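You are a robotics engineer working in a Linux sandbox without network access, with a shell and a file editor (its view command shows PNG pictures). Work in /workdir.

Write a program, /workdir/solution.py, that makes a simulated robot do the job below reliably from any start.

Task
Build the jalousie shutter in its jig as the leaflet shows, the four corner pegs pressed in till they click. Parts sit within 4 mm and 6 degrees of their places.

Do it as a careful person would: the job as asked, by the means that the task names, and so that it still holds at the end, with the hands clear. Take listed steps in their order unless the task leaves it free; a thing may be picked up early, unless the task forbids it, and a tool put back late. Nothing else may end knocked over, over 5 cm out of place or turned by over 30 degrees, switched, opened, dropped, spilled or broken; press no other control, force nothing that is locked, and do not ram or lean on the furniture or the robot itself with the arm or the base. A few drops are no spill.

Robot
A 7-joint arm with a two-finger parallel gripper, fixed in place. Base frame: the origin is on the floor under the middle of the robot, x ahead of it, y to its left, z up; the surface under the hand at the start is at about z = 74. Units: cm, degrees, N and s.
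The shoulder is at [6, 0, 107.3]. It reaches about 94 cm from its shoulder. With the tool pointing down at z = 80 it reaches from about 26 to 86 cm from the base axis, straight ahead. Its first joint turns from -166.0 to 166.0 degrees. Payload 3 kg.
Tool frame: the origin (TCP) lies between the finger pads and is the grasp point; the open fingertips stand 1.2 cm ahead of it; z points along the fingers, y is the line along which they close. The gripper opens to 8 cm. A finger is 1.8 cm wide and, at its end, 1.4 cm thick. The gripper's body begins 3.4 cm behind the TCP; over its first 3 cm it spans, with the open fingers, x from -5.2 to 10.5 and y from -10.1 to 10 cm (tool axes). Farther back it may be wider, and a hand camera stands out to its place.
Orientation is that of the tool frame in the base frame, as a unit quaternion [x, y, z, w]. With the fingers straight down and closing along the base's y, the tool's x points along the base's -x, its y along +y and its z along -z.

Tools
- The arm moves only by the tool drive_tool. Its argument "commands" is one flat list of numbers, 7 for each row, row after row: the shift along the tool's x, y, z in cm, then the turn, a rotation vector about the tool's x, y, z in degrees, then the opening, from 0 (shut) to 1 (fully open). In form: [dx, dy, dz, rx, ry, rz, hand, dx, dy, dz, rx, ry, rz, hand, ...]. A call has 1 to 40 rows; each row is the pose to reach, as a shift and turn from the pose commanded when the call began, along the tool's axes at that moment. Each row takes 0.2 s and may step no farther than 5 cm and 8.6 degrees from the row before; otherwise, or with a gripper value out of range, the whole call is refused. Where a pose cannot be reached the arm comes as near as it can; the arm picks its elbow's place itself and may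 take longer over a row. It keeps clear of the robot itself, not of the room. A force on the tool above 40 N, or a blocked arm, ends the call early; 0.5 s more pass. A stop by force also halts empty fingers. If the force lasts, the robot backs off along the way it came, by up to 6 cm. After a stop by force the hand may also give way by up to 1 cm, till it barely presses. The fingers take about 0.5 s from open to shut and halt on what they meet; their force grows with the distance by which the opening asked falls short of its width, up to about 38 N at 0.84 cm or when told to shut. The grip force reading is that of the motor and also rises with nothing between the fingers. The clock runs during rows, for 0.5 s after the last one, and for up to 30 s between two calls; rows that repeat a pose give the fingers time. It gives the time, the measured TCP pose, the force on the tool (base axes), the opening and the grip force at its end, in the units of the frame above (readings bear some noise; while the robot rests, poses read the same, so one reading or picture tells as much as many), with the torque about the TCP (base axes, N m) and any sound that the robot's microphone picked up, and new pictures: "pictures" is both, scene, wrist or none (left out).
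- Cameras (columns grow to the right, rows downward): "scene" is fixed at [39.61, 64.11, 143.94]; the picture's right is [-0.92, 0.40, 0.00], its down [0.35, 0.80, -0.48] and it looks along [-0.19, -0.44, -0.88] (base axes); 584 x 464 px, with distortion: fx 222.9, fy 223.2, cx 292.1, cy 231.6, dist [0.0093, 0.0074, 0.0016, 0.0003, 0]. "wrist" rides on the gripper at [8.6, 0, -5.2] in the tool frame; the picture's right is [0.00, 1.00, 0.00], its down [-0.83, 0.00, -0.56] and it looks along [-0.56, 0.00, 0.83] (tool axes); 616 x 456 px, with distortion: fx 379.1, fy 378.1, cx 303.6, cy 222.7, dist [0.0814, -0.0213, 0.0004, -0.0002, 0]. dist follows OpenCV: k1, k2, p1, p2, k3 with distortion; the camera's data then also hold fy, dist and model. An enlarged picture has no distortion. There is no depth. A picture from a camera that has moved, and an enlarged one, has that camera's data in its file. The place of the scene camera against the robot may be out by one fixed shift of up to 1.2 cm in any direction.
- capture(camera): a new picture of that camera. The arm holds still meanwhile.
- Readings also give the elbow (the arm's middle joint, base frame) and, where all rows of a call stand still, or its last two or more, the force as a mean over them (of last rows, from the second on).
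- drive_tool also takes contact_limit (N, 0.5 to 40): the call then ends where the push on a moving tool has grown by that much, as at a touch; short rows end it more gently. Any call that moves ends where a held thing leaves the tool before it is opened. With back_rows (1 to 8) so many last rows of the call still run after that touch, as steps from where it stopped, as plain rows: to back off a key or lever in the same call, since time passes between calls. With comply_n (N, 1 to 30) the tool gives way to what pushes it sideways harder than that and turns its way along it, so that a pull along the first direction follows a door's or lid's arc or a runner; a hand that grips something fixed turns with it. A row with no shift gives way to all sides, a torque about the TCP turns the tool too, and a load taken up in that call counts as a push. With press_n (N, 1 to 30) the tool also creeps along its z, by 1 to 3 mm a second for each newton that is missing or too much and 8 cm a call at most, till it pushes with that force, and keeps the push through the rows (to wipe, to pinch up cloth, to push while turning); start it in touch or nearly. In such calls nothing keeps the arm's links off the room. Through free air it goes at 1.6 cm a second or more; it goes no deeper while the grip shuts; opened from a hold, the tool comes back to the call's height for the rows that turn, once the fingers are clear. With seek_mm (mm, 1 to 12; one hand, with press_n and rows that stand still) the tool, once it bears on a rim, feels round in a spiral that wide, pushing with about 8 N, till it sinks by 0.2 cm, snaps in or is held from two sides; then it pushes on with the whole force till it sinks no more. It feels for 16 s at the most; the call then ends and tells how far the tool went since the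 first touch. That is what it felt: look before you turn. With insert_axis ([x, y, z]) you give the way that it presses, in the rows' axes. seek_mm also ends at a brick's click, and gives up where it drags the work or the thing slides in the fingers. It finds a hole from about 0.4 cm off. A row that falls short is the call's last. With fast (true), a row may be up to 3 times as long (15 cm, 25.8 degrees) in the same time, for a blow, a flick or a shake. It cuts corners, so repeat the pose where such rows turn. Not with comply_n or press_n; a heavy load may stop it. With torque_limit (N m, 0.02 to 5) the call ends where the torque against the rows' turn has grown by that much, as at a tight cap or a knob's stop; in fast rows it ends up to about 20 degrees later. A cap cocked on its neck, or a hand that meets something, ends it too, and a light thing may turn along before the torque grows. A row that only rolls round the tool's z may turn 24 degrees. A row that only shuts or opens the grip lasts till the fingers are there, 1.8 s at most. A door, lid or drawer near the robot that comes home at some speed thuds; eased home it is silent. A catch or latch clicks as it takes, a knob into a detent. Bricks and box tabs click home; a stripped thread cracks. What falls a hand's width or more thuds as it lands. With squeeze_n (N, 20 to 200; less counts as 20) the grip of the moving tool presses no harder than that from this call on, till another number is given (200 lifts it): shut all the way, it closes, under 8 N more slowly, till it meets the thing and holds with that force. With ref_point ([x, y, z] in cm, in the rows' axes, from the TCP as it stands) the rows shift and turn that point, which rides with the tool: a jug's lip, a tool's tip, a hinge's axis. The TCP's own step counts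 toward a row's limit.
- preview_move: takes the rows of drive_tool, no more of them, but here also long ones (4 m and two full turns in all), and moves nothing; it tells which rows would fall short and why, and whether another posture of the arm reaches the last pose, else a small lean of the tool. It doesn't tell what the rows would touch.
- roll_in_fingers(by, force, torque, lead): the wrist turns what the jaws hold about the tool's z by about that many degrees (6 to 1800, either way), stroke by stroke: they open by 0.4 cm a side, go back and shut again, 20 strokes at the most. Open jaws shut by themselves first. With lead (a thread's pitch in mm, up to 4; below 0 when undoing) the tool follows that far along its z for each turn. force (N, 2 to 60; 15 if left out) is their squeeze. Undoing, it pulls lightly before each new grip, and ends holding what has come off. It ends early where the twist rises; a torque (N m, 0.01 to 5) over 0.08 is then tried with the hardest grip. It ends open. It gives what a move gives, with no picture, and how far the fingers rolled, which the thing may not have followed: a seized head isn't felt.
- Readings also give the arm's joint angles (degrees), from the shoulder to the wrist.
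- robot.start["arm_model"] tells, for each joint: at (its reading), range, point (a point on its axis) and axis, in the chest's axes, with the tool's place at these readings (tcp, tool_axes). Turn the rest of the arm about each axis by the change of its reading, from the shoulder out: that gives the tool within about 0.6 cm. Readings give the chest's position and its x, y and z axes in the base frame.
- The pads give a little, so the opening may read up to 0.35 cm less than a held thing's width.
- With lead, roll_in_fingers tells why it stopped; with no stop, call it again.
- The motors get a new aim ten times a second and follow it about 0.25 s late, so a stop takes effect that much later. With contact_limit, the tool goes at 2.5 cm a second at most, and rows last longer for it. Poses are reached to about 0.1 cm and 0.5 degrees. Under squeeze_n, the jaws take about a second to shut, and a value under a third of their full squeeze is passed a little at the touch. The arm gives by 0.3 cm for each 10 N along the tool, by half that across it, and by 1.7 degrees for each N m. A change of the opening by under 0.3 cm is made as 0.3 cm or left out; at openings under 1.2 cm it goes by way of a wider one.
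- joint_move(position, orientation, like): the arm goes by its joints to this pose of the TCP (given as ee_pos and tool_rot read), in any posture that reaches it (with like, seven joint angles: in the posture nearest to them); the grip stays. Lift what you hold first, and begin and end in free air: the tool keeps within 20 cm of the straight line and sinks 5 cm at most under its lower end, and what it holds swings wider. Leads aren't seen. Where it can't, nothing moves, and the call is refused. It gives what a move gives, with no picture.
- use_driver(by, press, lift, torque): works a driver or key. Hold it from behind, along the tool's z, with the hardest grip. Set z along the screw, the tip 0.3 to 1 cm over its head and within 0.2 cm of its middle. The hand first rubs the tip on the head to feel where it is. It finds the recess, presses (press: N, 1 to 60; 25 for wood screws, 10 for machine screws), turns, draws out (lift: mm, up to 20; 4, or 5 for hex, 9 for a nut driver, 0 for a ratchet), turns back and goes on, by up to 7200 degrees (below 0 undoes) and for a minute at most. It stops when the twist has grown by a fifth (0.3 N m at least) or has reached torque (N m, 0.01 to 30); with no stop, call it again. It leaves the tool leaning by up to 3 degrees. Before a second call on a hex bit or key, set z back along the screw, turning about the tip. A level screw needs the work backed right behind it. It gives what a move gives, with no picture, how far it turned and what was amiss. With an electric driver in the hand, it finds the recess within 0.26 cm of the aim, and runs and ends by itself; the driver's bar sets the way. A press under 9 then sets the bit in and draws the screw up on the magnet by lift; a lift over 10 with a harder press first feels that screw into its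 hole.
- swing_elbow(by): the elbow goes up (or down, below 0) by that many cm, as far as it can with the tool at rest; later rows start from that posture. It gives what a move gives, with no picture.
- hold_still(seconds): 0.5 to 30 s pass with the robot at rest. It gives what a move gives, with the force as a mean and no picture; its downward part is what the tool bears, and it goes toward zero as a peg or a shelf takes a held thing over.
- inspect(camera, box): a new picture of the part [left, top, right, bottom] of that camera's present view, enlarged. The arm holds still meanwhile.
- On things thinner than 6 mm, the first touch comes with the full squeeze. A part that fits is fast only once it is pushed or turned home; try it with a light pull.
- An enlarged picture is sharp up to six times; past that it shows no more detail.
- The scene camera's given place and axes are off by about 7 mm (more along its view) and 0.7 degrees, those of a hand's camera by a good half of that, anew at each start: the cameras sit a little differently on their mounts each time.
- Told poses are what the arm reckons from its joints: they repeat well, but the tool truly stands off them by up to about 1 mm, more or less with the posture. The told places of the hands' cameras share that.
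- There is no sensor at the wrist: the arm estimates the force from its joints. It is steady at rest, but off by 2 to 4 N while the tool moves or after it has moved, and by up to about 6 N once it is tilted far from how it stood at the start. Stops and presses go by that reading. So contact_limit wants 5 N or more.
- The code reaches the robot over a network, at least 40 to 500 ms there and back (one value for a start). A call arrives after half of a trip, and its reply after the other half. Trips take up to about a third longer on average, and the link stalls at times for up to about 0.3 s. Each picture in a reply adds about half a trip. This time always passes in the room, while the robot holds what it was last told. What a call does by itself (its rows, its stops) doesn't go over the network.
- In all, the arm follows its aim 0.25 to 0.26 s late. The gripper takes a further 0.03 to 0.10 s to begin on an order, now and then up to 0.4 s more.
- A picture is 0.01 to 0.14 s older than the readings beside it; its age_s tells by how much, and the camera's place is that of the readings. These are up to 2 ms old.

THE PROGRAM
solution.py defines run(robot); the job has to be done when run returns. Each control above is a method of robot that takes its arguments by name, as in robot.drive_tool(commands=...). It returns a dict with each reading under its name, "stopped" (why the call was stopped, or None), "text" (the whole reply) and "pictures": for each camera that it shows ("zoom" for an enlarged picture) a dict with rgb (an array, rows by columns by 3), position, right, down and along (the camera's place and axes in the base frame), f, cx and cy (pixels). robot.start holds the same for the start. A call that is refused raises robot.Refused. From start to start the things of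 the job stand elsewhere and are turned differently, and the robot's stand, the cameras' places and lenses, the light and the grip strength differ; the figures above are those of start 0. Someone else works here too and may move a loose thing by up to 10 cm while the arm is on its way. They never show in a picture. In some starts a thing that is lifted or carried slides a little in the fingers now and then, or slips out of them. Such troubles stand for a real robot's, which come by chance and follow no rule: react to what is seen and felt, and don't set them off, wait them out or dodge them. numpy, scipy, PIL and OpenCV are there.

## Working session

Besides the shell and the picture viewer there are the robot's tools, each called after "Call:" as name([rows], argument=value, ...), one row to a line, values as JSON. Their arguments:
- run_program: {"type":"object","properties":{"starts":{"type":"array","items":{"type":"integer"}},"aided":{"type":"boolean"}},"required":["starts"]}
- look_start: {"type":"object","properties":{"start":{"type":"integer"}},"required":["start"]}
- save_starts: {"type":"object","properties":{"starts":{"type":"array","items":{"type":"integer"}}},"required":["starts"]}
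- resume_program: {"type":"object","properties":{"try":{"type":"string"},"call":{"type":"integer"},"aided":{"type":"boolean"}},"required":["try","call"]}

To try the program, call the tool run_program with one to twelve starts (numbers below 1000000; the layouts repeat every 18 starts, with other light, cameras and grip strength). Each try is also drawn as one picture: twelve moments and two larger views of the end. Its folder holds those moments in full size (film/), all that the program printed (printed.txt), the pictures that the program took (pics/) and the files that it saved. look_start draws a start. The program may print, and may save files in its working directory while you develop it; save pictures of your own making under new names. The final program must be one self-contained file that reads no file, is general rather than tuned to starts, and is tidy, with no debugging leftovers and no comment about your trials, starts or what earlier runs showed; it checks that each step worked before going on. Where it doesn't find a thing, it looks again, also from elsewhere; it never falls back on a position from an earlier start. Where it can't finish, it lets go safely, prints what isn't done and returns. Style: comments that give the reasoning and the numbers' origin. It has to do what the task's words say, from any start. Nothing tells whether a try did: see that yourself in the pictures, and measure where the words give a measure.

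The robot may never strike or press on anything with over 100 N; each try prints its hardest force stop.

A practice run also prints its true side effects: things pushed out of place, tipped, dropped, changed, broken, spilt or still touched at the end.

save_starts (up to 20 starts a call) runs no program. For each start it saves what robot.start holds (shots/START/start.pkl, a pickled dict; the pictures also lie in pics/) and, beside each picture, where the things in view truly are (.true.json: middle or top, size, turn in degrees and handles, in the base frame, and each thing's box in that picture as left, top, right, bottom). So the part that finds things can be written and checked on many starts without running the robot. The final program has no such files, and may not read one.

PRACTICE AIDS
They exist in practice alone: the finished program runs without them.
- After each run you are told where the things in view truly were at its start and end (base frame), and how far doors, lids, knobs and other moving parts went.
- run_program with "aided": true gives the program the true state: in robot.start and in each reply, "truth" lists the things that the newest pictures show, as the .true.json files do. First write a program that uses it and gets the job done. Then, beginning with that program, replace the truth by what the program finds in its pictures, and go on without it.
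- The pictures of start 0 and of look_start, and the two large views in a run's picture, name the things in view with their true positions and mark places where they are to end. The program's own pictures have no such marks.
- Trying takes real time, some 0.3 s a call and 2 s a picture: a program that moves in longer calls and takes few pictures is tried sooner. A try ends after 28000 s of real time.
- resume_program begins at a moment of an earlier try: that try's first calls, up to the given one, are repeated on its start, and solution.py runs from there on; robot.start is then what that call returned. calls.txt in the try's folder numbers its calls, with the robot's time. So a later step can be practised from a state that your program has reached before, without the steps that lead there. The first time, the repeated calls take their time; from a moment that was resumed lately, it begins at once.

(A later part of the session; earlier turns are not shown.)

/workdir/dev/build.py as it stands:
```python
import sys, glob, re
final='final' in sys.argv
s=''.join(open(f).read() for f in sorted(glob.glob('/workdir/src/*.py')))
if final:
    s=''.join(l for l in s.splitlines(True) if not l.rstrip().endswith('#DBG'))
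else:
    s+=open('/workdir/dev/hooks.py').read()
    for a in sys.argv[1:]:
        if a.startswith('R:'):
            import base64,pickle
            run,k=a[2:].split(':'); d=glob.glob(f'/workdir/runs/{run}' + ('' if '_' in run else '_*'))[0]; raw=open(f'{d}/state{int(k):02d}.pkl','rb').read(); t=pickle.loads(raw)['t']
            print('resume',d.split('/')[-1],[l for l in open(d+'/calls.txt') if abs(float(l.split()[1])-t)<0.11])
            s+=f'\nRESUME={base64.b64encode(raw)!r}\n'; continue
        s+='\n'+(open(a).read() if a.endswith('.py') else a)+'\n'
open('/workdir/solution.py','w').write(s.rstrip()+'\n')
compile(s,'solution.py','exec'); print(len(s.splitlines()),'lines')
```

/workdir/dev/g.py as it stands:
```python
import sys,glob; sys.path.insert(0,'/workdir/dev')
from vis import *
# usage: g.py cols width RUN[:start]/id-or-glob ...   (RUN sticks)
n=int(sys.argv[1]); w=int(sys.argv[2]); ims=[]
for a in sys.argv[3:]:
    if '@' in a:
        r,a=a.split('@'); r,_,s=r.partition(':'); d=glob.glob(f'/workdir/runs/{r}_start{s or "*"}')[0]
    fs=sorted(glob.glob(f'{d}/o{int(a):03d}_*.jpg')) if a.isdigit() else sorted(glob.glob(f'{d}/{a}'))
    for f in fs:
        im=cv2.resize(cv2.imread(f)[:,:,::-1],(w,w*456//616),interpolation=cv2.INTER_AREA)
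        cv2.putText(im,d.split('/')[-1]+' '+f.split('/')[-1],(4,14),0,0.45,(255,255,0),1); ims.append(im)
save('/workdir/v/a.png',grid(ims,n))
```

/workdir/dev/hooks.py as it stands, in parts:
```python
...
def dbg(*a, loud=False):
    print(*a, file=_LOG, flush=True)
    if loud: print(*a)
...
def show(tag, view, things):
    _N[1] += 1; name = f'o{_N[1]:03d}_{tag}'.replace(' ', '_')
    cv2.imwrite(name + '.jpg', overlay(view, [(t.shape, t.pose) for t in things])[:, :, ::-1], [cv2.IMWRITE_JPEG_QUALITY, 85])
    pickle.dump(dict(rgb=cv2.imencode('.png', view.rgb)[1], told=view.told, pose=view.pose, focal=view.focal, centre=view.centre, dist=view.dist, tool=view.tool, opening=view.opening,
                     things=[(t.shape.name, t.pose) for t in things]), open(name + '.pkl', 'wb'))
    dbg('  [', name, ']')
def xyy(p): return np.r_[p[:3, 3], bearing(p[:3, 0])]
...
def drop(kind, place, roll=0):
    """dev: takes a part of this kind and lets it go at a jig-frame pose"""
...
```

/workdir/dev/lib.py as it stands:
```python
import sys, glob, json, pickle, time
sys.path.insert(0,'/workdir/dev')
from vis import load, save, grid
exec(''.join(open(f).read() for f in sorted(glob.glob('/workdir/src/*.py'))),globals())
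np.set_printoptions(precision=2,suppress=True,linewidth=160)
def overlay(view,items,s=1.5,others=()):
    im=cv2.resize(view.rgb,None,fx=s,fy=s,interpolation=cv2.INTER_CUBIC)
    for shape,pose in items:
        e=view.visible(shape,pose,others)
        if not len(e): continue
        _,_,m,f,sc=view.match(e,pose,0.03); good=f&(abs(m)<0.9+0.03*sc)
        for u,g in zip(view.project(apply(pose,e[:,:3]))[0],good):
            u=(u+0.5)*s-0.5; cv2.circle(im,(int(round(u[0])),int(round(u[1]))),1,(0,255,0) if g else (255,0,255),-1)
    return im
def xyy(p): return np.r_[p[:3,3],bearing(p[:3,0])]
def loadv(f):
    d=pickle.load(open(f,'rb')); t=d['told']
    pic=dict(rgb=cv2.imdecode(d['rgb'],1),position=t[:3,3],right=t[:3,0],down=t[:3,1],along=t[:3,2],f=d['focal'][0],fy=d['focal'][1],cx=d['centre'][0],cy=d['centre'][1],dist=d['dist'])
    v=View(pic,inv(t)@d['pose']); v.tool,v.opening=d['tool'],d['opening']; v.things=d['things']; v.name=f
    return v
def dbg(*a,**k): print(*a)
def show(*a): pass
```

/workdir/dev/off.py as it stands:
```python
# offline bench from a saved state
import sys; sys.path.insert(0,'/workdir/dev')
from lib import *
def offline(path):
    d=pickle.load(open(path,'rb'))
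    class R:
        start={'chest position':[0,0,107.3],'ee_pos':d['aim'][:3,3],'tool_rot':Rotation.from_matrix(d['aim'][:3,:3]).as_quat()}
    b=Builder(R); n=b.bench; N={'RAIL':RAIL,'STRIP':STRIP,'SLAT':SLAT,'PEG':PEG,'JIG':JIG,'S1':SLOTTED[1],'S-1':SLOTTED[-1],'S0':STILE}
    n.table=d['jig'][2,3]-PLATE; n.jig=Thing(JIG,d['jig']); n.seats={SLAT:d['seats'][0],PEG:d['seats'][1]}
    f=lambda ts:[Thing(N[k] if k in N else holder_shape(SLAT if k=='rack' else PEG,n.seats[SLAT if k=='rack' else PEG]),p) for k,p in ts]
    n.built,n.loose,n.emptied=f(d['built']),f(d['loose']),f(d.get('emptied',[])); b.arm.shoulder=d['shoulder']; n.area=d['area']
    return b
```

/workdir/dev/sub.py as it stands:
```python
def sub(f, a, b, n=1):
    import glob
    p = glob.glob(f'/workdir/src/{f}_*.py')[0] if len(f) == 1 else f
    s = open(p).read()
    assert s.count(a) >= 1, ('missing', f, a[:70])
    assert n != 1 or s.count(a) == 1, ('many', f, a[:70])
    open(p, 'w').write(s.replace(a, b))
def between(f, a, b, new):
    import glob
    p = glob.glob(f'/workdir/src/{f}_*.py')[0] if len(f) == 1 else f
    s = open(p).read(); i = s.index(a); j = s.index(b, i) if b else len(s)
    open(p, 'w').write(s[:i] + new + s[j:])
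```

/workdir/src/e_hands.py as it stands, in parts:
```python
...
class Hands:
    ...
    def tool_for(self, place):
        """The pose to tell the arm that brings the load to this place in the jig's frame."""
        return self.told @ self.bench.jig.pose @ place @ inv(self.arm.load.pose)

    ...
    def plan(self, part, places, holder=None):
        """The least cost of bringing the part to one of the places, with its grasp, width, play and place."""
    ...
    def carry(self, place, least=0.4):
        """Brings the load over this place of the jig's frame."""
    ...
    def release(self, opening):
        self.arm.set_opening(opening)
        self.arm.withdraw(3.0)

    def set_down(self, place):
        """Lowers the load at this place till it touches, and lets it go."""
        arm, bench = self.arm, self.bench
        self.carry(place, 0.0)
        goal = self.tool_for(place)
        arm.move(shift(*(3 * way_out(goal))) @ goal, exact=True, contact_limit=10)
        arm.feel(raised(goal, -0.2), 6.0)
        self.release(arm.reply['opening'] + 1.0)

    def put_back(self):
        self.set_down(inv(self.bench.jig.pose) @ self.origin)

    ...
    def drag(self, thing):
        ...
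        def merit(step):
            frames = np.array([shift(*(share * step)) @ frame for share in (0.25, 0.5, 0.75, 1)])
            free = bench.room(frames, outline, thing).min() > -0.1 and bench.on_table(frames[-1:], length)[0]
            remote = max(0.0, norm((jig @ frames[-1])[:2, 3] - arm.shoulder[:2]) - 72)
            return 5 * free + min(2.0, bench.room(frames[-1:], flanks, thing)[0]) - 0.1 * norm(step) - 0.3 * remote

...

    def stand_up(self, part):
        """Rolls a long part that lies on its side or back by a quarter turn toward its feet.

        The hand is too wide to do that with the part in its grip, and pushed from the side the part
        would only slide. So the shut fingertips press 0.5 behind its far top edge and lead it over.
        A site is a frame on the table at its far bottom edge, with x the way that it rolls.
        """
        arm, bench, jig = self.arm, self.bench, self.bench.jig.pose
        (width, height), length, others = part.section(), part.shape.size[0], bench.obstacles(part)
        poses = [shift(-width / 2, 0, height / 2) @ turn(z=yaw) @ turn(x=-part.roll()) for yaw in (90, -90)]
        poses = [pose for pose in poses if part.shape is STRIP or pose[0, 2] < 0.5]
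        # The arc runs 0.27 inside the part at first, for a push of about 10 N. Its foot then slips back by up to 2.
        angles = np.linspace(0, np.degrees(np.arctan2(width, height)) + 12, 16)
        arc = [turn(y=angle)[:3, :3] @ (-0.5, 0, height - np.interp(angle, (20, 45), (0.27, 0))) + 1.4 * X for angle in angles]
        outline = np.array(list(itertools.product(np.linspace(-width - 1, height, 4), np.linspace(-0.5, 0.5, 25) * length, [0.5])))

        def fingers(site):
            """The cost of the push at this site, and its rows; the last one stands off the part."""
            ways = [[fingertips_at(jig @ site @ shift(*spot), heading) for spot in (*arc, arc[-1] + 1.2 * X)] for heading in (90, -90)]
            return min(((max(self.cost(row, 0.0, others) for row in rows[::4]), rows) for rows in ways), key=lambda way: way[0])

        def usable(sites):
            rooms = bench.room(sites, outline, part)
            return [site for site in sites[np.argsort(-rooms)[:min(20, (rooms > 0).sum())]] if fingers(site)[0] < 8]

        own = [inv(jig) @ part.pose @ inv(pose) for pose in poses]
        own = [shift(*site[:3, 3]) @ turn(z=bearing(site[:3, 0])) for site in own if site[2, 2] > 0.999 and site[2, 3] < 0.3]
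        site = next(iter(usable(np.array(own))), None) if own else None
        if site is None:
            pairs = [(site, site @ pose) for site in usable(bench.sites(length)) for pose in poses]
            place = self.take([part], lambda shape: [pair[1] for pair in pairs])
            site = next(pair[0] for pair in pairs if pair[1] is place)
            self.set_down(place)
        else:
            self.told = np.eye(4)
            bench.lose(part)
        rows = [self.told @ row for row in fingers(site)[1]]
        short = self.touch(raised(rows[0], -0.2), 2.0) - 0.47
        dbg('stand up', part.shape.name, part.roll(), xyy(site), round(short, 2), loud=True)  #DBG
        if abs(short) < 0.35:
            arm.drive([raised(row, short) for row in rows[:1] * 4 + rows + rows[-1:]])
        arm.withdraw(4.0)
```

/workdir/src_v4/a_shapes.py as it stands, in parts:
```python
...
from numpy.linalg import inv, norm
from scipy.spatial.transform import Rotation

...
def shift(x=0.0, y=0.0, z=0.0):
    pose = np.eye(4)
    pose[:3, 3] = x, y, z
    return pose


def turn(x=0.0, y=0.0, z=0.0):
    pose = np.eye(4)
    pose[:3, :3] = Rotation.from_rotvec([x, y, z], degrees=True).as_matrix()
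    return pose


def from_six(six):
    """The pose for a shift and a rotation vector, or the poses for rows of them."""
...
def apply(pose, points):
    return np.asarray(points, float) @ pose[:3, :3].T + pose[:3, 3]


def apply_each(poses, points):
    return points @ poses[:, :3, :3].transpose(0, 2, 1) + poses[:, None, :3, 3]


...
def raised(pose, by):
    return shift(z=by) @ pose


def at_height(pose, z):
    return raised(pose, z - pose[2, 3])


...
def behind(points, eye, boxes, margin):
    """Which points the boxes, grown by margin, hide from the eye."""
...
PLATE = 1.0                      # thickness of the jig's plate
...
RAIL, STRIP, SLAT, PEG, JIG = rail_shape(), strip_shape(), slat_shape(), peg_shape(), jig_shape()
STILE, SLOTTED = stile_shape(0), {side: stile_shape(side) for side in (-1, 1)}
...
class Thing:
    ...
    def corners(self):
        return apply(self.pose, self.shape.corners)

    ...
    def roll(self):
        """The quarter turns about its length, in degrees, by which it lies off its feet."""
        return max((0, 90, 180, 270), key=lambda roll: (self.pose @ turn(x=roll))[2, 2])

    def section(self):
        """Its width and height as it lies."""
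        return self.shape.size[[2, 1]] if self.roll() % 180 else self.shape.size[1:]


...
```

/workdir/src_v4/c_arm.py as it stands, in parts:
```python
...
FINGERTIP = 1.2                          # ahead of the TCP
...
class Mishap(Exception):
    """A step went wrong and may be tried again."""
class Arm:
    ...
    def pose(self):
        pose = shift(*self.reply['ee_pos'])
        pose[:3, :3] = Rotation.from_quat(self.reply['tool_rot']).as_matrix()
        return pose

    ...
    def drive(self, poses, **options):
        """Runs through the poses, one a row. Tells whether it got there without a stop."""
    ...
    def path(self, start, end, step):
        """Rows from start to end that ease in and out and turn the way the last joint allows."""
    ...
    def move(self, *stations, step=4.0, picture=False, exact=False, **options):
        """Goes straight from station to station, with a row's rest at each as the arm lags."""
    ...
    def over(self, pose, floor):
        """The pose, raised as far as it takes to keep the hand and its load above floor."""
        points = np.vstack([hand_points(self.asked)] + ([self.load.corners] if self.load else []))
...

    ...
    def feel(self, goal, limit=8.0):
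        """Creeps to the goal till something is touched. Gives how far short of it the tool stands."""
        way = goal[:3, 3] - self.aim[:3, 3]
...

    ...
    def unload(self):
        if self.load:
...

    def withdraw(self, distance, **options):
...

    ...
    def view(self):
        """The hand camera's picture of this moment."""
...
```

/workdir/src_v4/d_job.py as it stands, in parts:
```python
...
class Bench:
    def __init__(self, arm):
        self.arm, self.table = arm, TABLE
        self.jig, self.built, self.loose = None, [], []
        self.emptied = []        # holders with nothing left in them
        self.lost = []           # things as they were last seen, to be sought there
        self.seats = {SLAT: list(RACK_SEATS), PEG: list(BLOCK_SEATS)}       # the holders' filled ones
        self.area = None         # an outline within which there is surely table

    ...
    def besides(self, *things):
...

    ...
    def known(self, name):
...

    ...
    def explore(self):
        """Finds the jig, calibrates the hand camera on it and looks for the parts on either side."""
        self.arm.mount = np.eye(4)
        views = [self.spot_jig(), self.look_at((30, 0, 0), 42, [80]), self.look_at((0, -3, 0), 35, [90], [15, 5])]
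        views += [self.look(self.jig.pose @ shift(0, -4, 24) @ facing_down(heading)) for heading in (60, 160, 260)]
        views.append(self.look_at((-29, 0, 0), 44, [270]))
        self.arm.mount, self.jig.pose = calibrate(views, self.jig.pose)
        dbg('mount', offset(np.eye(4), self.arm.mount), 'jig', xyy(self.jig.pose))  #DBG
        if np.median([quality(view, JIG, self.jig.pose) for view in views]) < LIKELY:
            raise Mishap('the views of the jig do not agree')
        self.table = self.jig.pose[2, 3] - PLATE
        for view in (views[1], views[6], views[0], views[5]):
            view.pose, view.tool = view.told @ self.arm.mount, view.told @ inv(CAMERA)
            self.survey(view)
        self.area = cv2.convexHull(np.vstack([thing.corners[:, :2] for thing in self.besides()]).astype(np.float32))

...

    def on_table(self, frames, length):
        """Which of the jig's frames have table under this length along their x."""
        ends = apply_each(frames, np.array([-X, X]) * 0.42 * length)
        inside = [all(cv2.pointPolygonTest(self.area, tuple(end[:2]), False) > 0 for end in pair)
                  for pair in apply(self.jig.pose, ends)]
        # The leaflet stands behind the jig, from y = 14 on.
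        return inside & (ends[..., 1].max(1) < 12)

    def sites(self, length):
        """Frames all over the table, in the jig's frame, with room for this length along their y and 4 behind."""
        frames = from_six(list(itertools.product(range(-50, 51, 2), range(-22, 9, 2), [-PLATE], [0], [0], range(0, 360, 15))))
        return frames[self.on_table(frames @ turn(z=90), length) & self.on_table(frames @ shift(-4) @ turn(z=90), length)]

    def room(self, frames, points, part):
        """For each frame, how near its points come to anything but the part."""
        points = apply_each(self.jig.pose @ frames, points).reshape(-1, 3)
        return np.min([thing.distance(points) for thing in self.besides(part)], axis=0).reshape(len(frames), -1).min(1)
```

```bash
cd /workdir && grep -n -B12 -A6 "stand up" runs/034_start7/log.txt | head -60 | cut -c1-200; python3 dev/g.py 4 460 034@3 24 25 30 32 33 34 35; cat runs/027_start1/printed.txt
```

```text
141-tight [-0.   -0.03  0.    0.    0.06 -0.08] 0.79
142-slid [ 0.   -0.   -0.03  0.    0.09  0.08] 0.79 0.8
143-slid [ 0.   -0.   -0.03  0.    0.09  0.08] 0.79 0.8
144-  [ o031_held ]
145-register [-0.03 -0.04 -0.04 -0.01 -0.05  0.01]
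146-  [ o032_hover ]
147-  t=214.9 [45.26 28.34 79.82] miss [-0.03  0.04 -0.03 -0.22 -0.01 -0.01] F [0.9, -1.1, -2.3] op 3.78 29.1 j [  40   21   -4  140    4   20 -102] {'contact_limit': 10}  
148-  t=217.4 [45.19 28.39 76.96] miss [ 0.05  0.03  0.31 -0.12 -0.05 -0.01] F [1.6, -1.7, -0.3] op 3.78 28.5 j [  39   26   -3  138    5   16 -103] {'contact_limit': 6.0} stopped in row 10: the force
149-  t=218.5 [45.19 28.39 76.96] miss [-0.  0.  0.  0. -0. -0.] F [1.5, -1.3, -0.9] op 4.78 0.1 j [  39   26   -3  138    5   16 -103] {}  
150-  t=219.9 [45.17 28.38 79.98] miss [ 0.01 -0.02  0.02  0.   -0.   -0.  ] F [-0.1, 0.5, -0.9] op 4.78 0.0 j [  40   20   -3  140    4   20 -102] {}  
151-  t=222.7 [43.26 26.36 79.67] miss [-0.01  0.02  0.02 -0.24  0.32  0.18] F [1.0, -1.3, 0.9] op 0.0 23.0 j [  38   18   -2  145    3   17 -103] {}  
152-  t=224.5 [43.31 26.35 78.08] miss [-0.05  0.05  0.43 -0.24  0.32  0.08] F [1.0, -0.3, 2.1] op 0.0 22.9 j [  37   21   -2  144    3   15 -103] {'contact_limit': 6.0} stopped in row 6: the force on
153:stand up stile 270 [ 22. -18.  -1. -90.] -0.04
154-  t=229.4 [40.3  23.49 76.91] miss [ 0.06 -0.06  0.02  0.22 -0.36  0.08] F [1.7, -1.2, 0.2] op 0.0 23.3 j [  37   20   -2  151    2    9 -102] {}  
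155-  t=231.0 [40.28 23.48 80.89] miss [ 0.05 -0.07 -0.01  0.15 -0.25  0.05] F [1.8, -0.3, -0.7] op 0.0 22.5 j [  38   12   -3  152    1   15 -101] {}  
156-MISHAP t 231.0 pic 32 at [ 21.88 -23.06   5.75   0.12]
157-  t=235.7 [ 44.07  27.34 110.19] miss [ 0.04 -0.07  0.01 -0.17 -0.13 -0.33] F [0.9, -2.4, 0.8] op 8.0 0.0 j [ 37   1   0 110  -4  94  -7] {'pictures': 'wrist'}  
158-track block [ 0.01  0.05  0.01 -0.   -0.   -0.08] 0.88
159-search stile []
160-  [ o033_survey ]
161-  t=239.5 [ 44.63  28.55 104.33] miss [-0.02 -0.05  0.04  0.12 -0.22 -0.07] F [0.8, -0.5, 0.5] op 8.0 0.0 j [ 33   1  -3 120  17  79  36] {'pictures': 'wrist'}  
162-  [ o034_survey ]
163-  t=242.5 [42.05 33.51 98.57] miss [ 0.03 -0.1  -0.01  0.27  0.07  0.08] F [1.2, -0.2, 0.8] op 8.0 0.0 j [ 36  -4   4 137  14  46  88] {'pictures': 'wrist'}  
164-  t=247.3 [41.16 23.88 98.59] miss [ 0.01  0.06  0.01 -0.21  0.12 -0.05] F [0.8, -0.7, -1.0] op 8.0 0.1 j [ 42  -9  -6 141  -4  58 -10] {'pictures': 'wrist'}  
165-hunt stile 0.87 [  21.86  -17.14    0.52    0.22 -126.58 -127.76]
166-  [ o035_hunt ]
167-  [ o036_hunt ]
168-  [ o037_hunt ]
169-=== step 2 stile 247.3 state 5
170-  t=255.6 [42.54 25.71 79.82] miss [-0.04  0.04  0.05  0.09 -0.18 -0.24] F [1.2, -0.6, 1.0] op 0.0 20.4 j [  41   17   -5  146    5   16 -103] {}  
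171-  t=257.6 [42.49 25.72 78.08] miss [ 0.    0.01  0.31 -0.02 -0.14 -0.24] F [0.8, -0.1, 0.8] op 0.0 19.9 j [  40   20   -4  146    5   14 -104] {'contact_limit': 6.0} stopped in row 7: the force on
172:stand up stile 270 [ 21.87 -19.02  -0.9  -89.79] -0.16
173-  t=262.6 [39.63 22.88 76.9 ] miss [ 0.04  0.02  0.01 -0.02 -0.14 -0.24] F [1.9, -0.5, 0.3] op 0.0 20.0 j [  38   19   -3  152    6    8 -105] {}  
174-  t=264.1 [39.61 22.82 80.84] miss [-0.   -0.04 -0.05  0.09 -0.14 -0.17] F [0.2, -1.9, 0.5] op 0.0 19.8 j [  39   11   -4  154    3   14 -103] {}  
175-MISHAP t 264.1 pic 37 at [ 21.87 -24.     5.7   -0.03]
176-  t=268.9 [ 43.36  26.47 110.21] miss [-0.05  0.07 -0.02  0.1   0.16  0.21] F [-0.4, -0.2, 1.6] op 8.0 0.0 j [ 38  -1  -1 113  -3  93  -8] {'pictures': 'wrist'}  
177-track block [ 0.02 -0.07  0.01 -0.   -0.   -0.01] 0.89
178-search stile [(0.7, [14.8, 7.4, 0.9, 91.7]), (0.69, [15.3, 6.3, 0.9, 90.8])]
179-  [ o038_survey ]
180-  t=272.9 [ 43.94  27.84 104.29] miss [ 0.05 -0.04  0.03 -0.02 -0.02 -0.19] F [1.2, 1.3, 0.3] op 8.0 0.1 j [ 33  -1  -4 122  17  78  38] {'pictures': 'wrist'}  
181-  [ o039_survey ]
182-  t=275.8 [41.47 32.85 98.61] miss [ 0.08 -0.07  0.04  0.09  0.06  0.22] F [0.9, -0.1, -0.4] op 8.0 0.1 j [ 36  -5   4 139  14  46  90] {'pictures': 'wrist'}  
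183-  t=280.6 [40.23 23.3  98.58] miss [-0.03  0.05 -0.01 -0.41  0.23 -0.16] F [-0.1, -0.5, -0.2] op 8.0 0.0 j [ 42 -11  -7 143  -4  58  -8] {'pictures': 'wrist'}  
184-hunt stile 0.87 [  21.9   -18.16    0.48    0.36 -126.48 -127.66]
185-  [ o040_hunt ]
186-  [ o041_hunt ]
187-  [ o042_hunt ]
188-=== step 2 stile 280.6 state 6
189-  t=288.8 [41.75 24.95 79.77] miss [ 0.03 -0.04  0.04  0.13 -0.08 -0.04] F [1.2, -0.6, -0.1] op 0.0 23.1 j [  43   16   -7  148    7   16 -106] {}  
190-  t=290.7 [41.76 24.97 78.08] miss [ 0.04 -0.02  0.35  0.13 -0.08 -0.04] F [0.2, 0.2, 1.3] op 0.0 23.1 j [  42   20   -6  148    8   13 -106] {'contact_limit': 6.0} stopped in row 7: the force on 
191:stand up stile 270 [ 21.91 -20.04  -0.93 -89.63] -0.12
192-  t=295.7 [38.96 22.09 76.9 ] miss [ 0.01  0.01  0.01  0.13 -0.08 -0.04] F [1.4, -1.0, 0.0] op 0.0 23.1 j [  40   19   -4  154    9    8 -108] {}  
193-  t=297.2 [38.99 22.07 80.92] miss [-0.03  0.01  0.03  0.09 -0.05 -0.03] F [-0.2, 0.7, 0.2] op 0.0 22.9 j [  42   10   -7  156    5   14 -105] {}  
194-MISHAP t 297.2 pic 42 at [ 21.96 -24.97   5.78   0.33]
195-  t=302.0 [ 42.62  25.73 110.21] miss [-0.07  0.03 -0.03  0.18  0.21  0.33] F [0.6, -0.9, 1.0] op 8.0 0.1 j [ 39  -3  -3 115  -3  93  -8] {'pictures': 'wrist'}  
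196-track block [-0.05  0.04  0.01 -0.   -0.   -0.02] 0.89
197-search stile [(0.68, [15.3, 6.2, 0.9, 90.8]), (0.61, [15.6, 7.4, 0.9, 89.1]), (0.59, [14.2, 6.1, 0.9, 94.7]), (np.float64(0.54), [16.7, 6.1, 0.9, 85.0]), (0.5, [14.4, 7.4, 0.9, 93.3])]
198-  [ o043_survey ]
199-  t=306.0 [ 43.29  27.06 104.26] miss [ 0.11  0.    0.02 -0.12  0.06 -0.16] F [1.0, -0.1, 0.2] op 8.0 0.0 j [ 34  -3  -5 125  18  77  39] {'pictures': 'wrist'}  
200-  [ o044_survey ]
0.307110122406379
0 [0.91 0.03 4.  ] [-2.4  0.   7.5]
5 [1.13 0.05 4.03] [-2.97  1.56 12.4 ]
10 [1.57 0.03 4.03] [-1.13  1.99 17.9 ]
15 [1.64 0.03 4.02] [-0.98  3.68 21.5 ]
20 [2.   0.03 3.96] [ 4.53  1.42 25.1 ]
27 [2.25 0.03 3.87] [ 6.72  2.06 25.  ]
35 [ 1.81 -0.07  2.43] [-0.07  0.49 -0.7 ]
45 [ 3.01 -0.    3.6 ] [-1.2  -0.49 -1.  ]
55 [3.4  0.03 3.23] [-0.78  0.64 -0.5 ]
65 [3.74 0.02 2.89] [-1.27  0.43  0.6 ]
```

```bash
cd /workdir && cat > /tmp/e.py <<'E'
import sys; sys.path.insert(0,'/workdir/dev')
from sub import *
between('e','    def stand_up(self, part):',None,'''    def stand_up(self, part):
        """Rolls a long part that lies on its side or back by a quarter turn toward its feet.

        The hand is too wide to turn it that far, and pushed as it lies it would only slide. So it is
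        set down on its edge at 33 degrees, and the finger that it leans back on then leads it over.
        A site is a frame on the table at that edge, with x the way that it rolls.
        """
        arm, bench, tilt = self.arm, self.bench, 33
        (width, height), length = part.section(), part.shape.size[0]
        poses = [shift(-width / 2, 0, height / 2) @ turn(z=yaw) @ turn(x=-part.roll()) for yaw in (90, -90)]
        poses = [pose for pose in poses if part.shape is STRIP or pose[0, 2] < 0.5]
        outline = np.array(list(itertools.product(np.linspace(-width, 8, 6), np.linspace(-0.5, 0.5, 25) * length, [0.5])))
        sites = bench.sites(length)
        rooms = bench.room(sites, outline, part)
        sites = sites[np.argsort(-rooms)[:min(40, (rooms > 0.3).sum())]]
        if not len(sites):
            raise Mishap(f'there is no room to turn the {part.shape.name}')
        pairs = [(site, site @ turn(y=tilt) @ pose) for site in sites for pose in poses]
        place = self.take([part], lambda shape: [pair[1] for pair in pairs])
        self.lower(place)
        site = self.told @ bench.jig.pose @ next(pair[0] for pair in pairs if pair[1] is place)
        tool = inv(site) @ arm.aim
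        upper = shift(0, np.sign(tool[2, 1]) * width / 2, FINGERTIP)
        # That fingertip strokes up to 0.35 under the part's top edge, till it is 8 degrees past its balance.
        start = (tool @ upper)[:3, 3]
        end = apply(turn(y=max(tilt, np.degrees(np.arctan2(width, height)) + 8)), (-width, start[1], height - 0.35))
        dbg('stand up', part.shape.name, part.roll(), xyy(inv(bench.jig.pose) @ site), start, end, loud=True)  #DBG
        arm.unload()
        for share in np.linspace(0.125, 1, 8):
            arm.asked = width + 3.6 * share
            attitude = turn(y=-tilt * share) @ shift(*-start) @ tool
            arm.drive([site @ shift(*(start + share * (end - start))) @ attitude @ shift(y=-1.8 * share * np.sign(tool[2, 1]))] * 2)
            show('roll', arm.view(), [])  #DBG
        arm.withdraw(4.0)

''')
between('e','    def set_down(self, place):','    def put_back','''    def lower(self, place):
        """Brings the load to this place, and down till it touches."""
        self.carry(place, 0.0)
        goal = self.tool_for(place)
        self.arm.move(raised(goal, 3.0), exact=True, contact_limit=10)
        self.arm.feel(raised(goal, -0.2), 6.0)

    def set_down(self, place):
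        self.lower(place)
        self.release(self.arm.reply['opening'] + 1.0)

''')
sub('d','''with room for this length along their y and 4 behind."""''','''with table under this length along their y and beside it."""''')
sub('d','''frames[self.on_table(frames @ turn(z=90), length) & self.on_table(frames @ shift(-4) @ turn(z=90), length)]''','''frames[np.all([self.on_table(frames @ shift(aside) @ turn(z=90), length) for aside in (-3, 3)], axis=0)]''')
E
python3 /tmp/e.py
cat > /tmp/t.py <<'E'
import sys; sys.path.insert(0,'/workdir/dev')
from off import *
for f in sorted(glob.glob('/workdir/runs/02[13]_*/state0[02].pkl')):
    b=offline(f); jig=b.bench.jig.pose
    kind='rail' if '00' in f[-7:] else 'stile'
    part=b.bench.known(kind)[0]; part.pose=at_height(part.pose@turn(x=90),b.bench.table+part.shape.size[1]/2)
    def take(parts,pf,holder=None):
        t=time.time(); pl=pf(None); r=b.hands.plan(parts[0],pl); print(f[-25:],kind,len(pl),round(r[0],1),xyy(r[4]) if len(r)>1 else None, r[1][:3,3] if len(r)>1 else None,round(time.time()-t,1),round(time.time()-t0,1)); raise Mishap('ok')
    b.hands.take=take; t0=time.time()
    try: b.hands.stand_up(part)
    except Mishap as m:
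        if str(m)!='ok': print(f[-25:],kind,m)
E
python3 /tmp/t.py
```

```text
ns/021_start1/state00.pkl rail 23 7.0 [ 31.83 -12.64   1.46 -15.  ] [2.5  0.96 0.  ] 1.4 7.3
ns/021_start1/state02.pkl stile 13 7.2 [ 20.   -15.17   1.21 180.  ] [ 0.   1.3 -0. ] 1.7 4.4
ns/021_start3/state00.pkl rail 5 7.2 [ 30.   -12.67   1.46  -0.  ] [-5.5  0.9 -0. ] 0.7 6.3
ns/021_start3/state02.pkl stile there is no room to turn the stile
ns/021_start4/state00.pkl rail 1 7.0 [-18.   -15.33   1.46 180.  ] [-1.5  0.9 -0. ] 0.2 5.1
ns/021_start4/state02.pkl stile there is no room to turn the stile
ns/021_start5/state00.pkl rail 3 1.9 [-16.   -17.33   1.46 180.  ] [-2.5  0.9 -0. ] 0.0 6.1
ns/021_start5/state02.pkl stile 6 17.8 [  31.78  -11.2     1.21 -165.  ] [-9.   1.3 -0. ] 0.8 3.8
s/023_start10/state00.pkl rail there is no room to turn the rail
s/023_start10/state02.pkl stile there is no room to turn the stile
s/023_start11/state00.pkl rail 8 4.4 [ 10.   -17.33   1.46 180.  ] [-2.5  0.9 -0. ] 0.2 6.3
s/023_start11/state02.pkl stile there is no room to turn the stile
ns/023_start6/state00.pkl rail 40 1.3 [-16.   -17.33   1.46 180.  ] [-2.5  0.9 -0. ] 0.1 5.0
ns/023_start6/state02.pkl stile 4 8.4 [-16.   -17.17   1.21 180.  ] [ 0.   1.3 -0. ] 0.3 2.8
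ns/023_start7/state00.pkl rail 20 3.7 [ 31.83 -10.64   1.46 -15.  ] [3.5 0.9 0. ] 0.4 5.8
ns/023_start7/state02.pkl stile 2 7.3 [ 22.   -15.17   1.21 180.  ] [ 0.   1.3 -0. ] 0.4 2.5
ns/023_start8/state00.pkl rail 40 3.9 [ 30.   -12.67   1.46  -0.  ] [2.5  0.96 0.  ] 0.9 6.9
ns/023_start8/state02.pkl stile 22 7.2 [ 18.   -15.17   1.21 180.  ] [ 0.   1.3 -0. ] 2.6 5.4
ns/023_start9/state00.pkl rail 40 2.4 [ 38.17  -5.36   1.46 165.  ] [-2.5  0.9 -0. ] 0.2 5.0
ns/023_start9/state02.pkl stile there is no room to turn the stile
```

```bash
cd /workdir && cat > /tmp/e.py <<'E'
import sys; sys.path.insert(0,'/workdir/dev')
from sub import *
between('d','    def on_table(self, frames, length):','    def room(self, frames','''    def borne(self, frames, length):
        """Which of the jig's frames have the table, or at its height the plate, under this length along their x."""
        ends = apply_each(frames, np.array([-X, X]) * length / 2)
        middle = ends.mean(1)
        on_plate = (abs(middle[:, :2]) < (12, 7.5)).all(1)
        on_table = (apply(self.jig.pose, 0.8 * ends + 0.2 * middle[:, None])[..., :2] @ self.area[:, :2].T + self.area[:, 2] < 0).all((1, 2))
        # The leaflet stands behind the jig, from y = 14 on.
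        return np.where(middle[:, 2] < -PLATE / 2, on_table, on_plate) & (ends[..., 1].max(1) < 12.5)

    def sites(self, length):
        """Frames all over the table and the plate, with something under this length along their y and beside it."""
        frames = from_six(list(itertools.product(range(-50, 51, 2), range(-22, 9, 2), (-PLATE, 0), [0], [0], range(0, 360, 15))))
        return frames[np.all([self.borne(frames @ shift(aside) @ turn(z=90), length) for aside in (-1, 2)], axis=0)]

''')
sub('d',"self.area = cv2.convexHull(np.vstack([thing.corners[:, :2] for thing in self.besides()]).astype(np.float32))","self.area = ConvexHull(np.vstack([thing.corners[:, :2] for thing in self.besides()])).equations")
sub('d',"# an outline within which there is surely table","# the sides of an outline within which there is surely table")
sub('a',"from scipy.spatial.transform","from scipy.spatial import ConvexHull\nfrom scipy.spatial.transform")
sub('e',"bench.on_table(frames[-1:], length)[0]","bench.borne(frames[-1:] @ shift(z=-height / 2), length)[0]")
between('e',"        outline = np.array(list(itertools.product(np.linspace(-width, 8, 6)","        if not len(sites):",'''        # The part needs room, and so does the lower finger as it opens and rises.
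        outline = np.array([*itertools.product(np.linspace(-width, height, 4), np.linspace(-0.5, 0.5, 25) * length, [0.6]),
                            *((2 * z + 1, y, z) for z in (1.5, 2.5, 3.5, 4.3) for y in (-3, 0, 3))])
        sites = bench.sites(length)
        rooms = bench.room(sites, outline, part)
        sites = sites[rooms > 0.2][::1 + (rooms > 0.2).sum() // 60]
''')
E
python3 /tmp/e.py; sed -i "s/n.area=d\['area'\]/n.area=d['area'] if d['area'].ndim==2 else ConvexHull(d['area'][:,0]).equations/" dev/hooks.py dev/off.py; python3 /tmp/t.py
```

```text
ns/021_start1/state00.pkl rail 57 4.5 [ -3.42   2.33   2.46 120.  ] [-2.5  0.9 -0. ] 1.0 7.1
ns/021_start1/state02.pkl stile 34 7.2 [ 20.   -15.17   1.21 180.  ] [ 0.   1.3 -0. ] 3.8 6.5
ns/021_start3/state00.pkl rail 60 4.3 [ -5.53   0.47   2.46 135.  ] [-2.5  0.9 -0. ] 1.2 6.9
ns/021_start3/state02.pkl stile 42 8.5 [  8.8   -5.78   2.21 105.  ] [-7.   0.6 -0. ] 2.8 5.5
ns/021_start4/state00.pkl rail 60 4.6 [ -8.47  -6.47   2.46 -45.  ] [2.5 0.9 0. ] 0.9 7.2
ns/021_start4/state02.pkl stile 15 7.1 [-29.17  -6.     1.21  90.  ] [ 0.   1.3 -0. ] 2.1 4.7
ns/021_start5/state00.pkl rail 60 2.0 [-12.   -17.33   1.46 180.  ] [-2.5  0.9 -0. ] 0.2 6.7
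ns/021_start5/state02.pkl stile 47 16.6 [-26.   -19.17   1.21 180.  ] [-9.   1.3 -0. ] 1.1 4.1
s/023_start10/state00.pkl rail 58 4.2 [  8.58   0.33   2.46 120.  ] [-2.5  0.9 -0. ] 1.5 7.3
s/023_start10/state02.pkl stile 40 8.3 [  6.72  -5.58   2.21 120.  ] [ 0.   1.3 -0. ] 4.9 7.7
s/023_start11/state00.pkl rail 59 4.3 [ 20.17 -17.36   1.46 165.  ] [-2.5  0.9 -0. ] 0.4 6.4
s/023_start11/state02.pkl stile 50 7.4 [  17.78  -15.2     1.21 -165.  ] [ 0.   1.3 -0. ] 2.7 5.5
ns/023_start6/state00.pkl rail 60 1.4 [ -8.   -15.33   1.46 180.  ] [-2.5  0.9 -0. ] 0.1 5.4
ns/023_start6/state02.pkl stile 51 8.4 [-16.   -17.17   1.21 180.  ] [ 0.   1.3 -0. ] 1.9 4.3
ns/023_start7/state00.pkl rail 59 4.5 [ -5.53   0.47   2.46 135.  ] [-2.5  0.9 -0. ] 0.9 6.1
ns/023_start7/state02.pkl stile 36 7.3 [ 22.   -15.17   1.21 180.  ] [ 0.   1.3 -0. ] 2.7 5.4
ns/023_start8/state00.pkl rail 59 4.5 [  0.47  -1.53   2.46 135.  ] [-2.5  0.9 -0. ] 1.6 7.2
ns/023_start8/state02.pkl stile 50 7.2 [ 18.   -15.17   1.21 180.  ] [ 0.   1.3 -0. ] 4.8 7.2
ns/023_start9/state00.pkl rail 58 1.3 [ 34.64  -5.83   1.46 105.  ] [-2.5  0.9 -0. ] 0.1 4.8
ns/023_start9/state02.pkl stile 23 7.5 [ 34.22 -12.8    1.21  15.  ] [ 0.   1.3 -0. ] 2.8 5.0
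```

```bash
cd /workdir && cat > dev/d3.py <<'E'
BEFORE={0:[drop(RAIL, shift(0,0,7)@turn(z=70)@turn(x=-68))], 1:[drop(RAIL, shift(0,0,12)@turn(z=80)@turn(x=-75))], 2:[drop(STILE, shift(-24,0,10)@turn(z=90)@turn(x=55))]}
STOP=4
SPARE_TRIES=6
E
python3 dev/build.py R:023_start7:0 dev/d3.py
```

```text
resume 023_start7 ['9 27.8 s swing_elbow\n']
1870 lines
```

Call:
resume_program(try="023_start7", call=9)

```text
start 7: the program ran to its end; ended at 539 s after 221 calls; force stops 0; side effects: none; picture: runs/035_start7/film.png
truly, at the start (base frame, cm): short blue rail middle [48.9, 22.9, 75.9], turned 43.0 degrees; slotted blue stile middle [24.6, 69.3, 75.9], turned 40.0 degrees; dark blue cover strip middle [14.3, 79.1, 74.5], turned 45.0 degrees; short blue rail middle [60.9, 24.8, 75.9], turned 50.0 degrees; slotted blue stile middle [15.7, 73.1, 75.9], turned 47.0 degrees; dark blue cover strip middle [8.5, 82.0, 74.5], turned 47.0 degrees; white slat middle [64.8, 44.6, 76.7], turned -58.0 degrees; white slat middle [66.0, 42.6, 76.7], turned -58.0 degrees; white slat middle [67.3, 40.5, 76.7], turned -58.0 degrees; white slat middle [68.6, 38.5, 76.7], turned -58.0 degrees; white slat middle [69.9, 36.5, 76.7], turned -58.0 degrees; white slat middle [71.1, 34.4, 76.7], turned -58.0 degrees; white slat middle [72.4, 32.4, 76.7], turned -58.0 degrees; white slat middle [73.7, 30.4, 76.7], turned -58.0 degrees; white slat middle [75.0, 28.3, 76.7], turned -58.0 degrees; corner peg middle [21.3, 49.3, 77.3], turned -33.0 degrees
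truly, at the end (base frame, cm): short blue rail middle [30.1, 66.0, 76.8], turned -45.0 degrees; slotted blue stile middle [43.8, 26.8, 75.4], turned 136.0 degrees; dark blue cover strip middle [14.3, 79.1, 74.5], turned 45.0 degrees; short blue rail middle [51.7, 44.3, 76.8], turned 135.0 degrees; slotted blue stile middle [15.7, 73.1, 75.9], turned 47.0 degrees; dark blue cover strip middle [8.5, 82.0, 74.5], turned 47.0 degrees; white slat middle [64.8, 44.6, 76.7], turned -58.0 degrees; white slat middle [66.0, 42.6, 76.7], turned -58.0 degrees; white slat middle [67.3, 40.5, 76.7], turned -58.0 degrees; white slat middle [71.1, 34.4, 76.7], turned -58.0 degrees; white slat middle [72.4, 32.4, 76.7], turned -58.0 degrees; white slat middle [73.7, 30.4, 76.7], turned -58.0 degrees; white slat middle [75.0, 28.3, 76.7], turned -58.0 degrees; corner peg middle [21.3, 49.3, 77.3], turned -33.0 degrees; corner peg middle [24.6, 47.1, 77.3], turned -33.0 degrees; corner peg middle [28.0, 44.9, 77.3], turned -33.0 degrees
pic 2 at [  -4.09   -2.2     8.32 -110.02]
Looking again, as the fingers did not get round the rail.
MISHAP t 107.7 pic 13 at [38.03 -7.34  7.44  4.9 ]
Looking again, as it was dropped on purpose.
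MISHAP t 166.1 pic 25 at [-20.62  -0.01  12.45 -89.81]
hunt stile 0.99 [-26.81  -0.02   0.46 -68.77 -68.89  69.33]
drag stile [-26.81  -0.02   0.46  89.9 ] [ 4.   -6.93  0.  ] 5.7993797059624965 True
Looking again, as the fingers could not get at the stile.
MISHAP t 219.0 pic 30 at [-22.85  -6.91   5.35 -90.19]
hunt stile 0.87 [-25.13  -3.3    0.51 -69.   -69.47  69.44]
plan stile 17.3 grasp [ 0.  -1.3  0. ] lean (array([90., -0.,  0.]), np.float64(-7.016709298534875e-15)) [np.float64(3.8), 0.25]
stand up stile 90 [ 2.01 -5.96 -0.02 44.99] [-2.36  0.08  3.25] [0.35 0.08 4.51]
Looking again, as the stile had fallen over and had to be turned.
MISHAP t 289.7 pic 47 at [  4.85  -3.04   9.66 -45.03]
hunt stile 0.81 [  1.69  -6.13   1.42  86.25 -33.84 -33.36]
stand up stile 270 [ 21.96 -17.99  -0.99  89.96] [-2.33  0.04  3.35] [0.35 0.04 4.51]
Looking again, as the stile had fallen over and had to be turned.
MISHAP t 348.0 pic 64 at [ 21.85 -13.93   8.71   0.11]
hunt stile 0.89 [ 21.91 -18.59   0.5   90.51   0.53   0.49]
plan stile 7.3 grasp [ 0.   1.3 -0. ] lean (array([-90.,   0.,   0.]), np.float64(180.0)) [np.float64(3.8), 0.5]
stand up stile 270 [ 21.96 -18.    -0.98  89.96] [-2.29  0.02  3.36] [0.35 0.02 4.51]
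Looking again, as the stile had fallen over and had to be turned.
MISHAP t 408.7 pic 81 at [ 21.96 -14.06   8.7   -0.54]
hunt stile 0.89 [ 22.03 -18.29   0.45  90.45   0.58   0.49]
plan stile 7.3 grasp [ 0.   1.3 -0. ] lean (array([-90.,   0.,   0.]), np.float64(180.0)) [np.float64(3.8), 0.5]
stand up stile 270 [ 21.95 -18.01  -0.98  89.97] [-2.35  0.06  3.31] [0.35 0.06 4.51]
Looking again, as the stile had fallen over and had to be turned.
MISHAP t 470.7 pic 98 at [ 21.9  -13.89   8.69  -0.14]
hunt stile 0.87 [ 21.86 -18.4    0.47  90.59   0.13  -0.02]
plan stile 7.3 grasp [ 0.   1.3 -0. ] lean (array([-90.,   0.,   0.]), np.float64(180.0)) [np.float64(3.8), 0.5]
stand up stile 270 [ 21.97 -17.99  -1.    89.95] [-2.28 -0.    3.38] [ 0.35 -0.    4.51]
Looking again, as the stile had fallen over and had to be turned.
MISHAP t 533.7 pic 115 at [ 21.98 -14.04   8.69  -0.25]
Giving up, as the tries for the stiles are used up.
last [0.98, 0.99]
Not done: 2 stile(s) not fitted; 9 slat(s) not fitted; 2 cover strip(s) not fitted; 4 peg(s) not fitted.
end 539.4 70
```

```bash
cd /workdir && python3 dev/g.py 5 380 035@54 55 56 57 58 59 60 61 62 63 64 65 12 13 14;  grep -n -B6 -A22 "stand up stile 270" runs/035_start7/log.txt | head -32 | cut -c1-170; grep -n -B16 "t 107.7" runs/035_start7/log.txt | cut -c1-250; head -5 runs/035_start7/printed.txt
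```

```text
233-tight [ 0.   -0.   -0.   -0.    0.01  0.04] 1.0
234-  [ o055_held ]
235-register [-0.01 -0.02 -0.02  0.05  0.04  0.02]
236-  [ o056_hover ]
237-  t=333.9 [43.76 27.   80.45] miss [ 0.1   0.01  0.01  0.14 -0.15  0.25] F [-0.2, -1.1, -0.8] op 3.77 29.5 j [  55   31  -18  118    5   65 -102] {'contact_limit': 10
238-  t=336.5 [43.82 26.99 77.46] miss [ 0.05 -0.08  0.2   0.18 -0.04  0.28] F [0.9, -0.6, -0.1] op 3.77 28.9 j [  55   35  -18  117    7   62 -103] {'contact_limit': 6.0
239:stand up stile 270 [ 21.96 -17.99  -0.99  89.96] [-2.33  0.04  3.35] [0.35 0.04 4.51]
240-  t=337.4 [44.15 27.37 77.71] miss [ 0.03 -0.05  0.03  0.1  -0.09 -0.1 ] F [1.6, -0.5, 0.0] op 4.26 0.1 j [  55   33  -18  120    7   58 -103] {}  
241-  [ o057_roll ]
242-  t=339.1 [44.59 27.72 77.88] miss [-0.03  0.   -0.   -0.33 -0.01  0.  ] F [0.5, -0.5, -0.4] op 4.67 0.1 j [  55   32  -18  122    8   52 -104] {}  
243-  [ o058_roll ]
244-  t=340.2 [44.9  28.21 78.16] miss [ 0.09  0.03  0.03 -0.05  0.19 -0.02] F [0.2, -1.7, 0.7] op 5.17 0.0 j [  55   30  -18  125    9   48 -104] {}  
245-  [ o059_roll ]
246-  t=341.3 [45.31 28.47 78.39] miss [-0.01 -0.01 -0.04  0.07  0.23 -0.01] F [-0.1, -1.3, 0.2] op 5.56 0.1 j [  55   28  -17  127    9   43 -105] {}  
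247-  [ o060_roll ]
248-  t=342.4 [45.64 28.85 78.72] miss [ 0.02 -0.03 -0.02  0.24 -0.24 -0.11] F [-0.3, -1.0, 0.6] op 6.07 0.0 j [  54   27  -17  129   10   38 -105] {}  
249-  [ o061_roll ]
250-  t=343.5 [46.02 29.18 79.14] miss [-0.02 -0.05  0.05 -0.11  0.13 -0.36] F [-0.9, -0.2, 0.4] op 6.47 0.0 j [  54   26  -16  131   11   33 -106] {}  
251-  [ o062_roll ]
252-  t=345.2 [46.37 29.62 79.41] miss [ 0.05  0.02 -0.04  0.06  0.13  0.19] F [1.4, -0.6, 0.2] op 6.97 0.0 j [  53   25  -15  133   13   28 -108] {}  
253-  [ o063_roll ]
254-  t=346.3 [46.73 29.99 79.86] miss [ 0.05  0.05  0.01  0.01  0.26 -0.28] F [0.1, -0.5, 0.5] op 7.37 0.1 j [  52   24  -14  135   15   23 -110] {}  
255-  [ o064_roll ]
256-  t=348.0 [46.7  29.97 83.85] miss [ 0.05 -0.02 -0.   -0.02  0.1  -0.01] F [1.4, -1.0, -1.1] op 7.37 0.0 j [  53   18  -16  136   11   28 -107] {}  
257-MISHAP t 348.0 pic 64 at [ 21.85 -13.93   8.71   0.11]
258-  t=352.3 [ 42.07  25.39 110.17] miss [-0.06 -0.13 -0.06 -0.27  0.1  -0.29] F [0.5, 0.4, 1.1] op 7.97 0.2 j [ 57  -4 -20 116  -5  93  -6] {'pictures': 'wrist'}  
259-track block [ 0.09  0.04  0.01 -0.   -0.   -0.09] 0.93
260-search stile [(0.77, [14.7, 6.2, 0.9, 92.3]), (0.55, [15.3, 5.1, 0.9, 90.8])]
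261-  [ o065_survey ]
--
284-tight [ 0.   -0.04  0.    0.   -0.12  0.17] 1.0
285-  [ o072_held ]
49-down True [ 0.02  0.09  0.03 -0.1  -0.5   0.01] [4.0, 2.6, 0.7] [0.14, 0.14, -0.27]
50-  t=84.8 [28.43 64.26 78.05] miss [ 0.06  0.07 -0.02 -0.05  0.2  -0.04] F [0.6, 0.3, 0.4] op 4.38 0.0 j [78 47 -8 94  9 40 20] {}  
51-  t=86.1 [28.45 64.22 81.05] miss [ 0.03  0.09 -0.01 -0.04  0.14 -0.03] F [0.5, -1.8, -1.0] op 4.38 0.0 j [78 43 -9 96  9 42 21] {}  
52-  t=92.5 [29.24 65.06 93.99] miss [ 0.02 -0.05 -0.02 -0.04  0.09  0.11] F [0.4, -1.8, -1.5] op 7.98 0.0 j [  60   26   12  109  -31   28 -110] {}  
53-  t=94.4 [29.32 65.3  95.33] miss [-0.03  0.07 -0.04  0.06  0.    0.02] F [0.8, -0.8, 0.0] op 7.98 0.1 j [  59   25   12  109  -35   27 -127] {'pictures': 'wrist'}  
54-check rail [-0.06  0.   -0.1  -0.08  0.28  0.  ] 0.97
55-  [ o012_check ]
56-=== step 1 rail 94.4 state 2
57-plan rail 2.4 grasp [-2.5  0.   1.1] lean (array([ 0., -0.,  0.]), np.float64(-0.0)) [np.float64(3.4), 0.5]
58-  t=100.2 [62.97 23.22 82.12] miss [-0.08 -0.05 -0.04  0.29  0.14  0.09] F [0.8, -0.6, -1.5] op 4.38 0.0 j [  22   32    0  112    0   36 -118] {'pictures': 'wrist'}  
59-track rail [ 0.02  0.11  0.05  0.   -0.    0.05] 1.0
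60-  [ o013_close ]
61-  t=101.9 [62.81 23.27 81.64] miss [ 0.06 -0.01  0.03 -0.18  0.18 -0.18] F [-0.2, -1.3, 2.2] op 4.38 0.1 j [  22   33    0  113    0   34 -118] {}  
62-  t=105.0 [62.84 23.27 77.53] miss [ 0.03  0.01  0.32 -0.18  0.18 -0.18] F [1.6, 0.2, -0.6] op 4.38 0.0 j [  22   38    0  111    0   30 -118] {'contact_limit': 6.0} stopped in row 13: the force on the tool changed by as much as was asked; the com
63-  t=106.0 [62.85 23.28 77.54] miss [-0.    0.01  0.01 -0.   -0.    0.  ] F [1.7, 0.6, -0.5] op 4.38 0.0 j [  22   38    0  111    0   30 -118] {}  
64-  t=107.7 [62.81 23.22 82.57] miss [-0.01 -0.05  0.03 -0.   -0.    0.  ] F [1.7, 0.1, 0.2] op 4.38 0.1 j [  21   32    1  113    0   35 -118] {}  
65:MISHAP t 107.7 pic 13 at [38.03 -7.34  7.44  4.9 ]
plan rail 23.6 grasp [-3.5  0.   1.8] lean (array([ 0., -0.,  0.]), np.float64(-0.0)) [np.float64(3.4), 0.5]
Looking again, as it was dropped on purpose.
MISHAP t 53.5 pic 2 at [  -4.09   -2.2     8.32 -110.02]
Looking again, as the fingers did not get round the rail.
MISHAP t 107.7 pic 13 at [38.03 -7.34  7.44  4.9 ]
```

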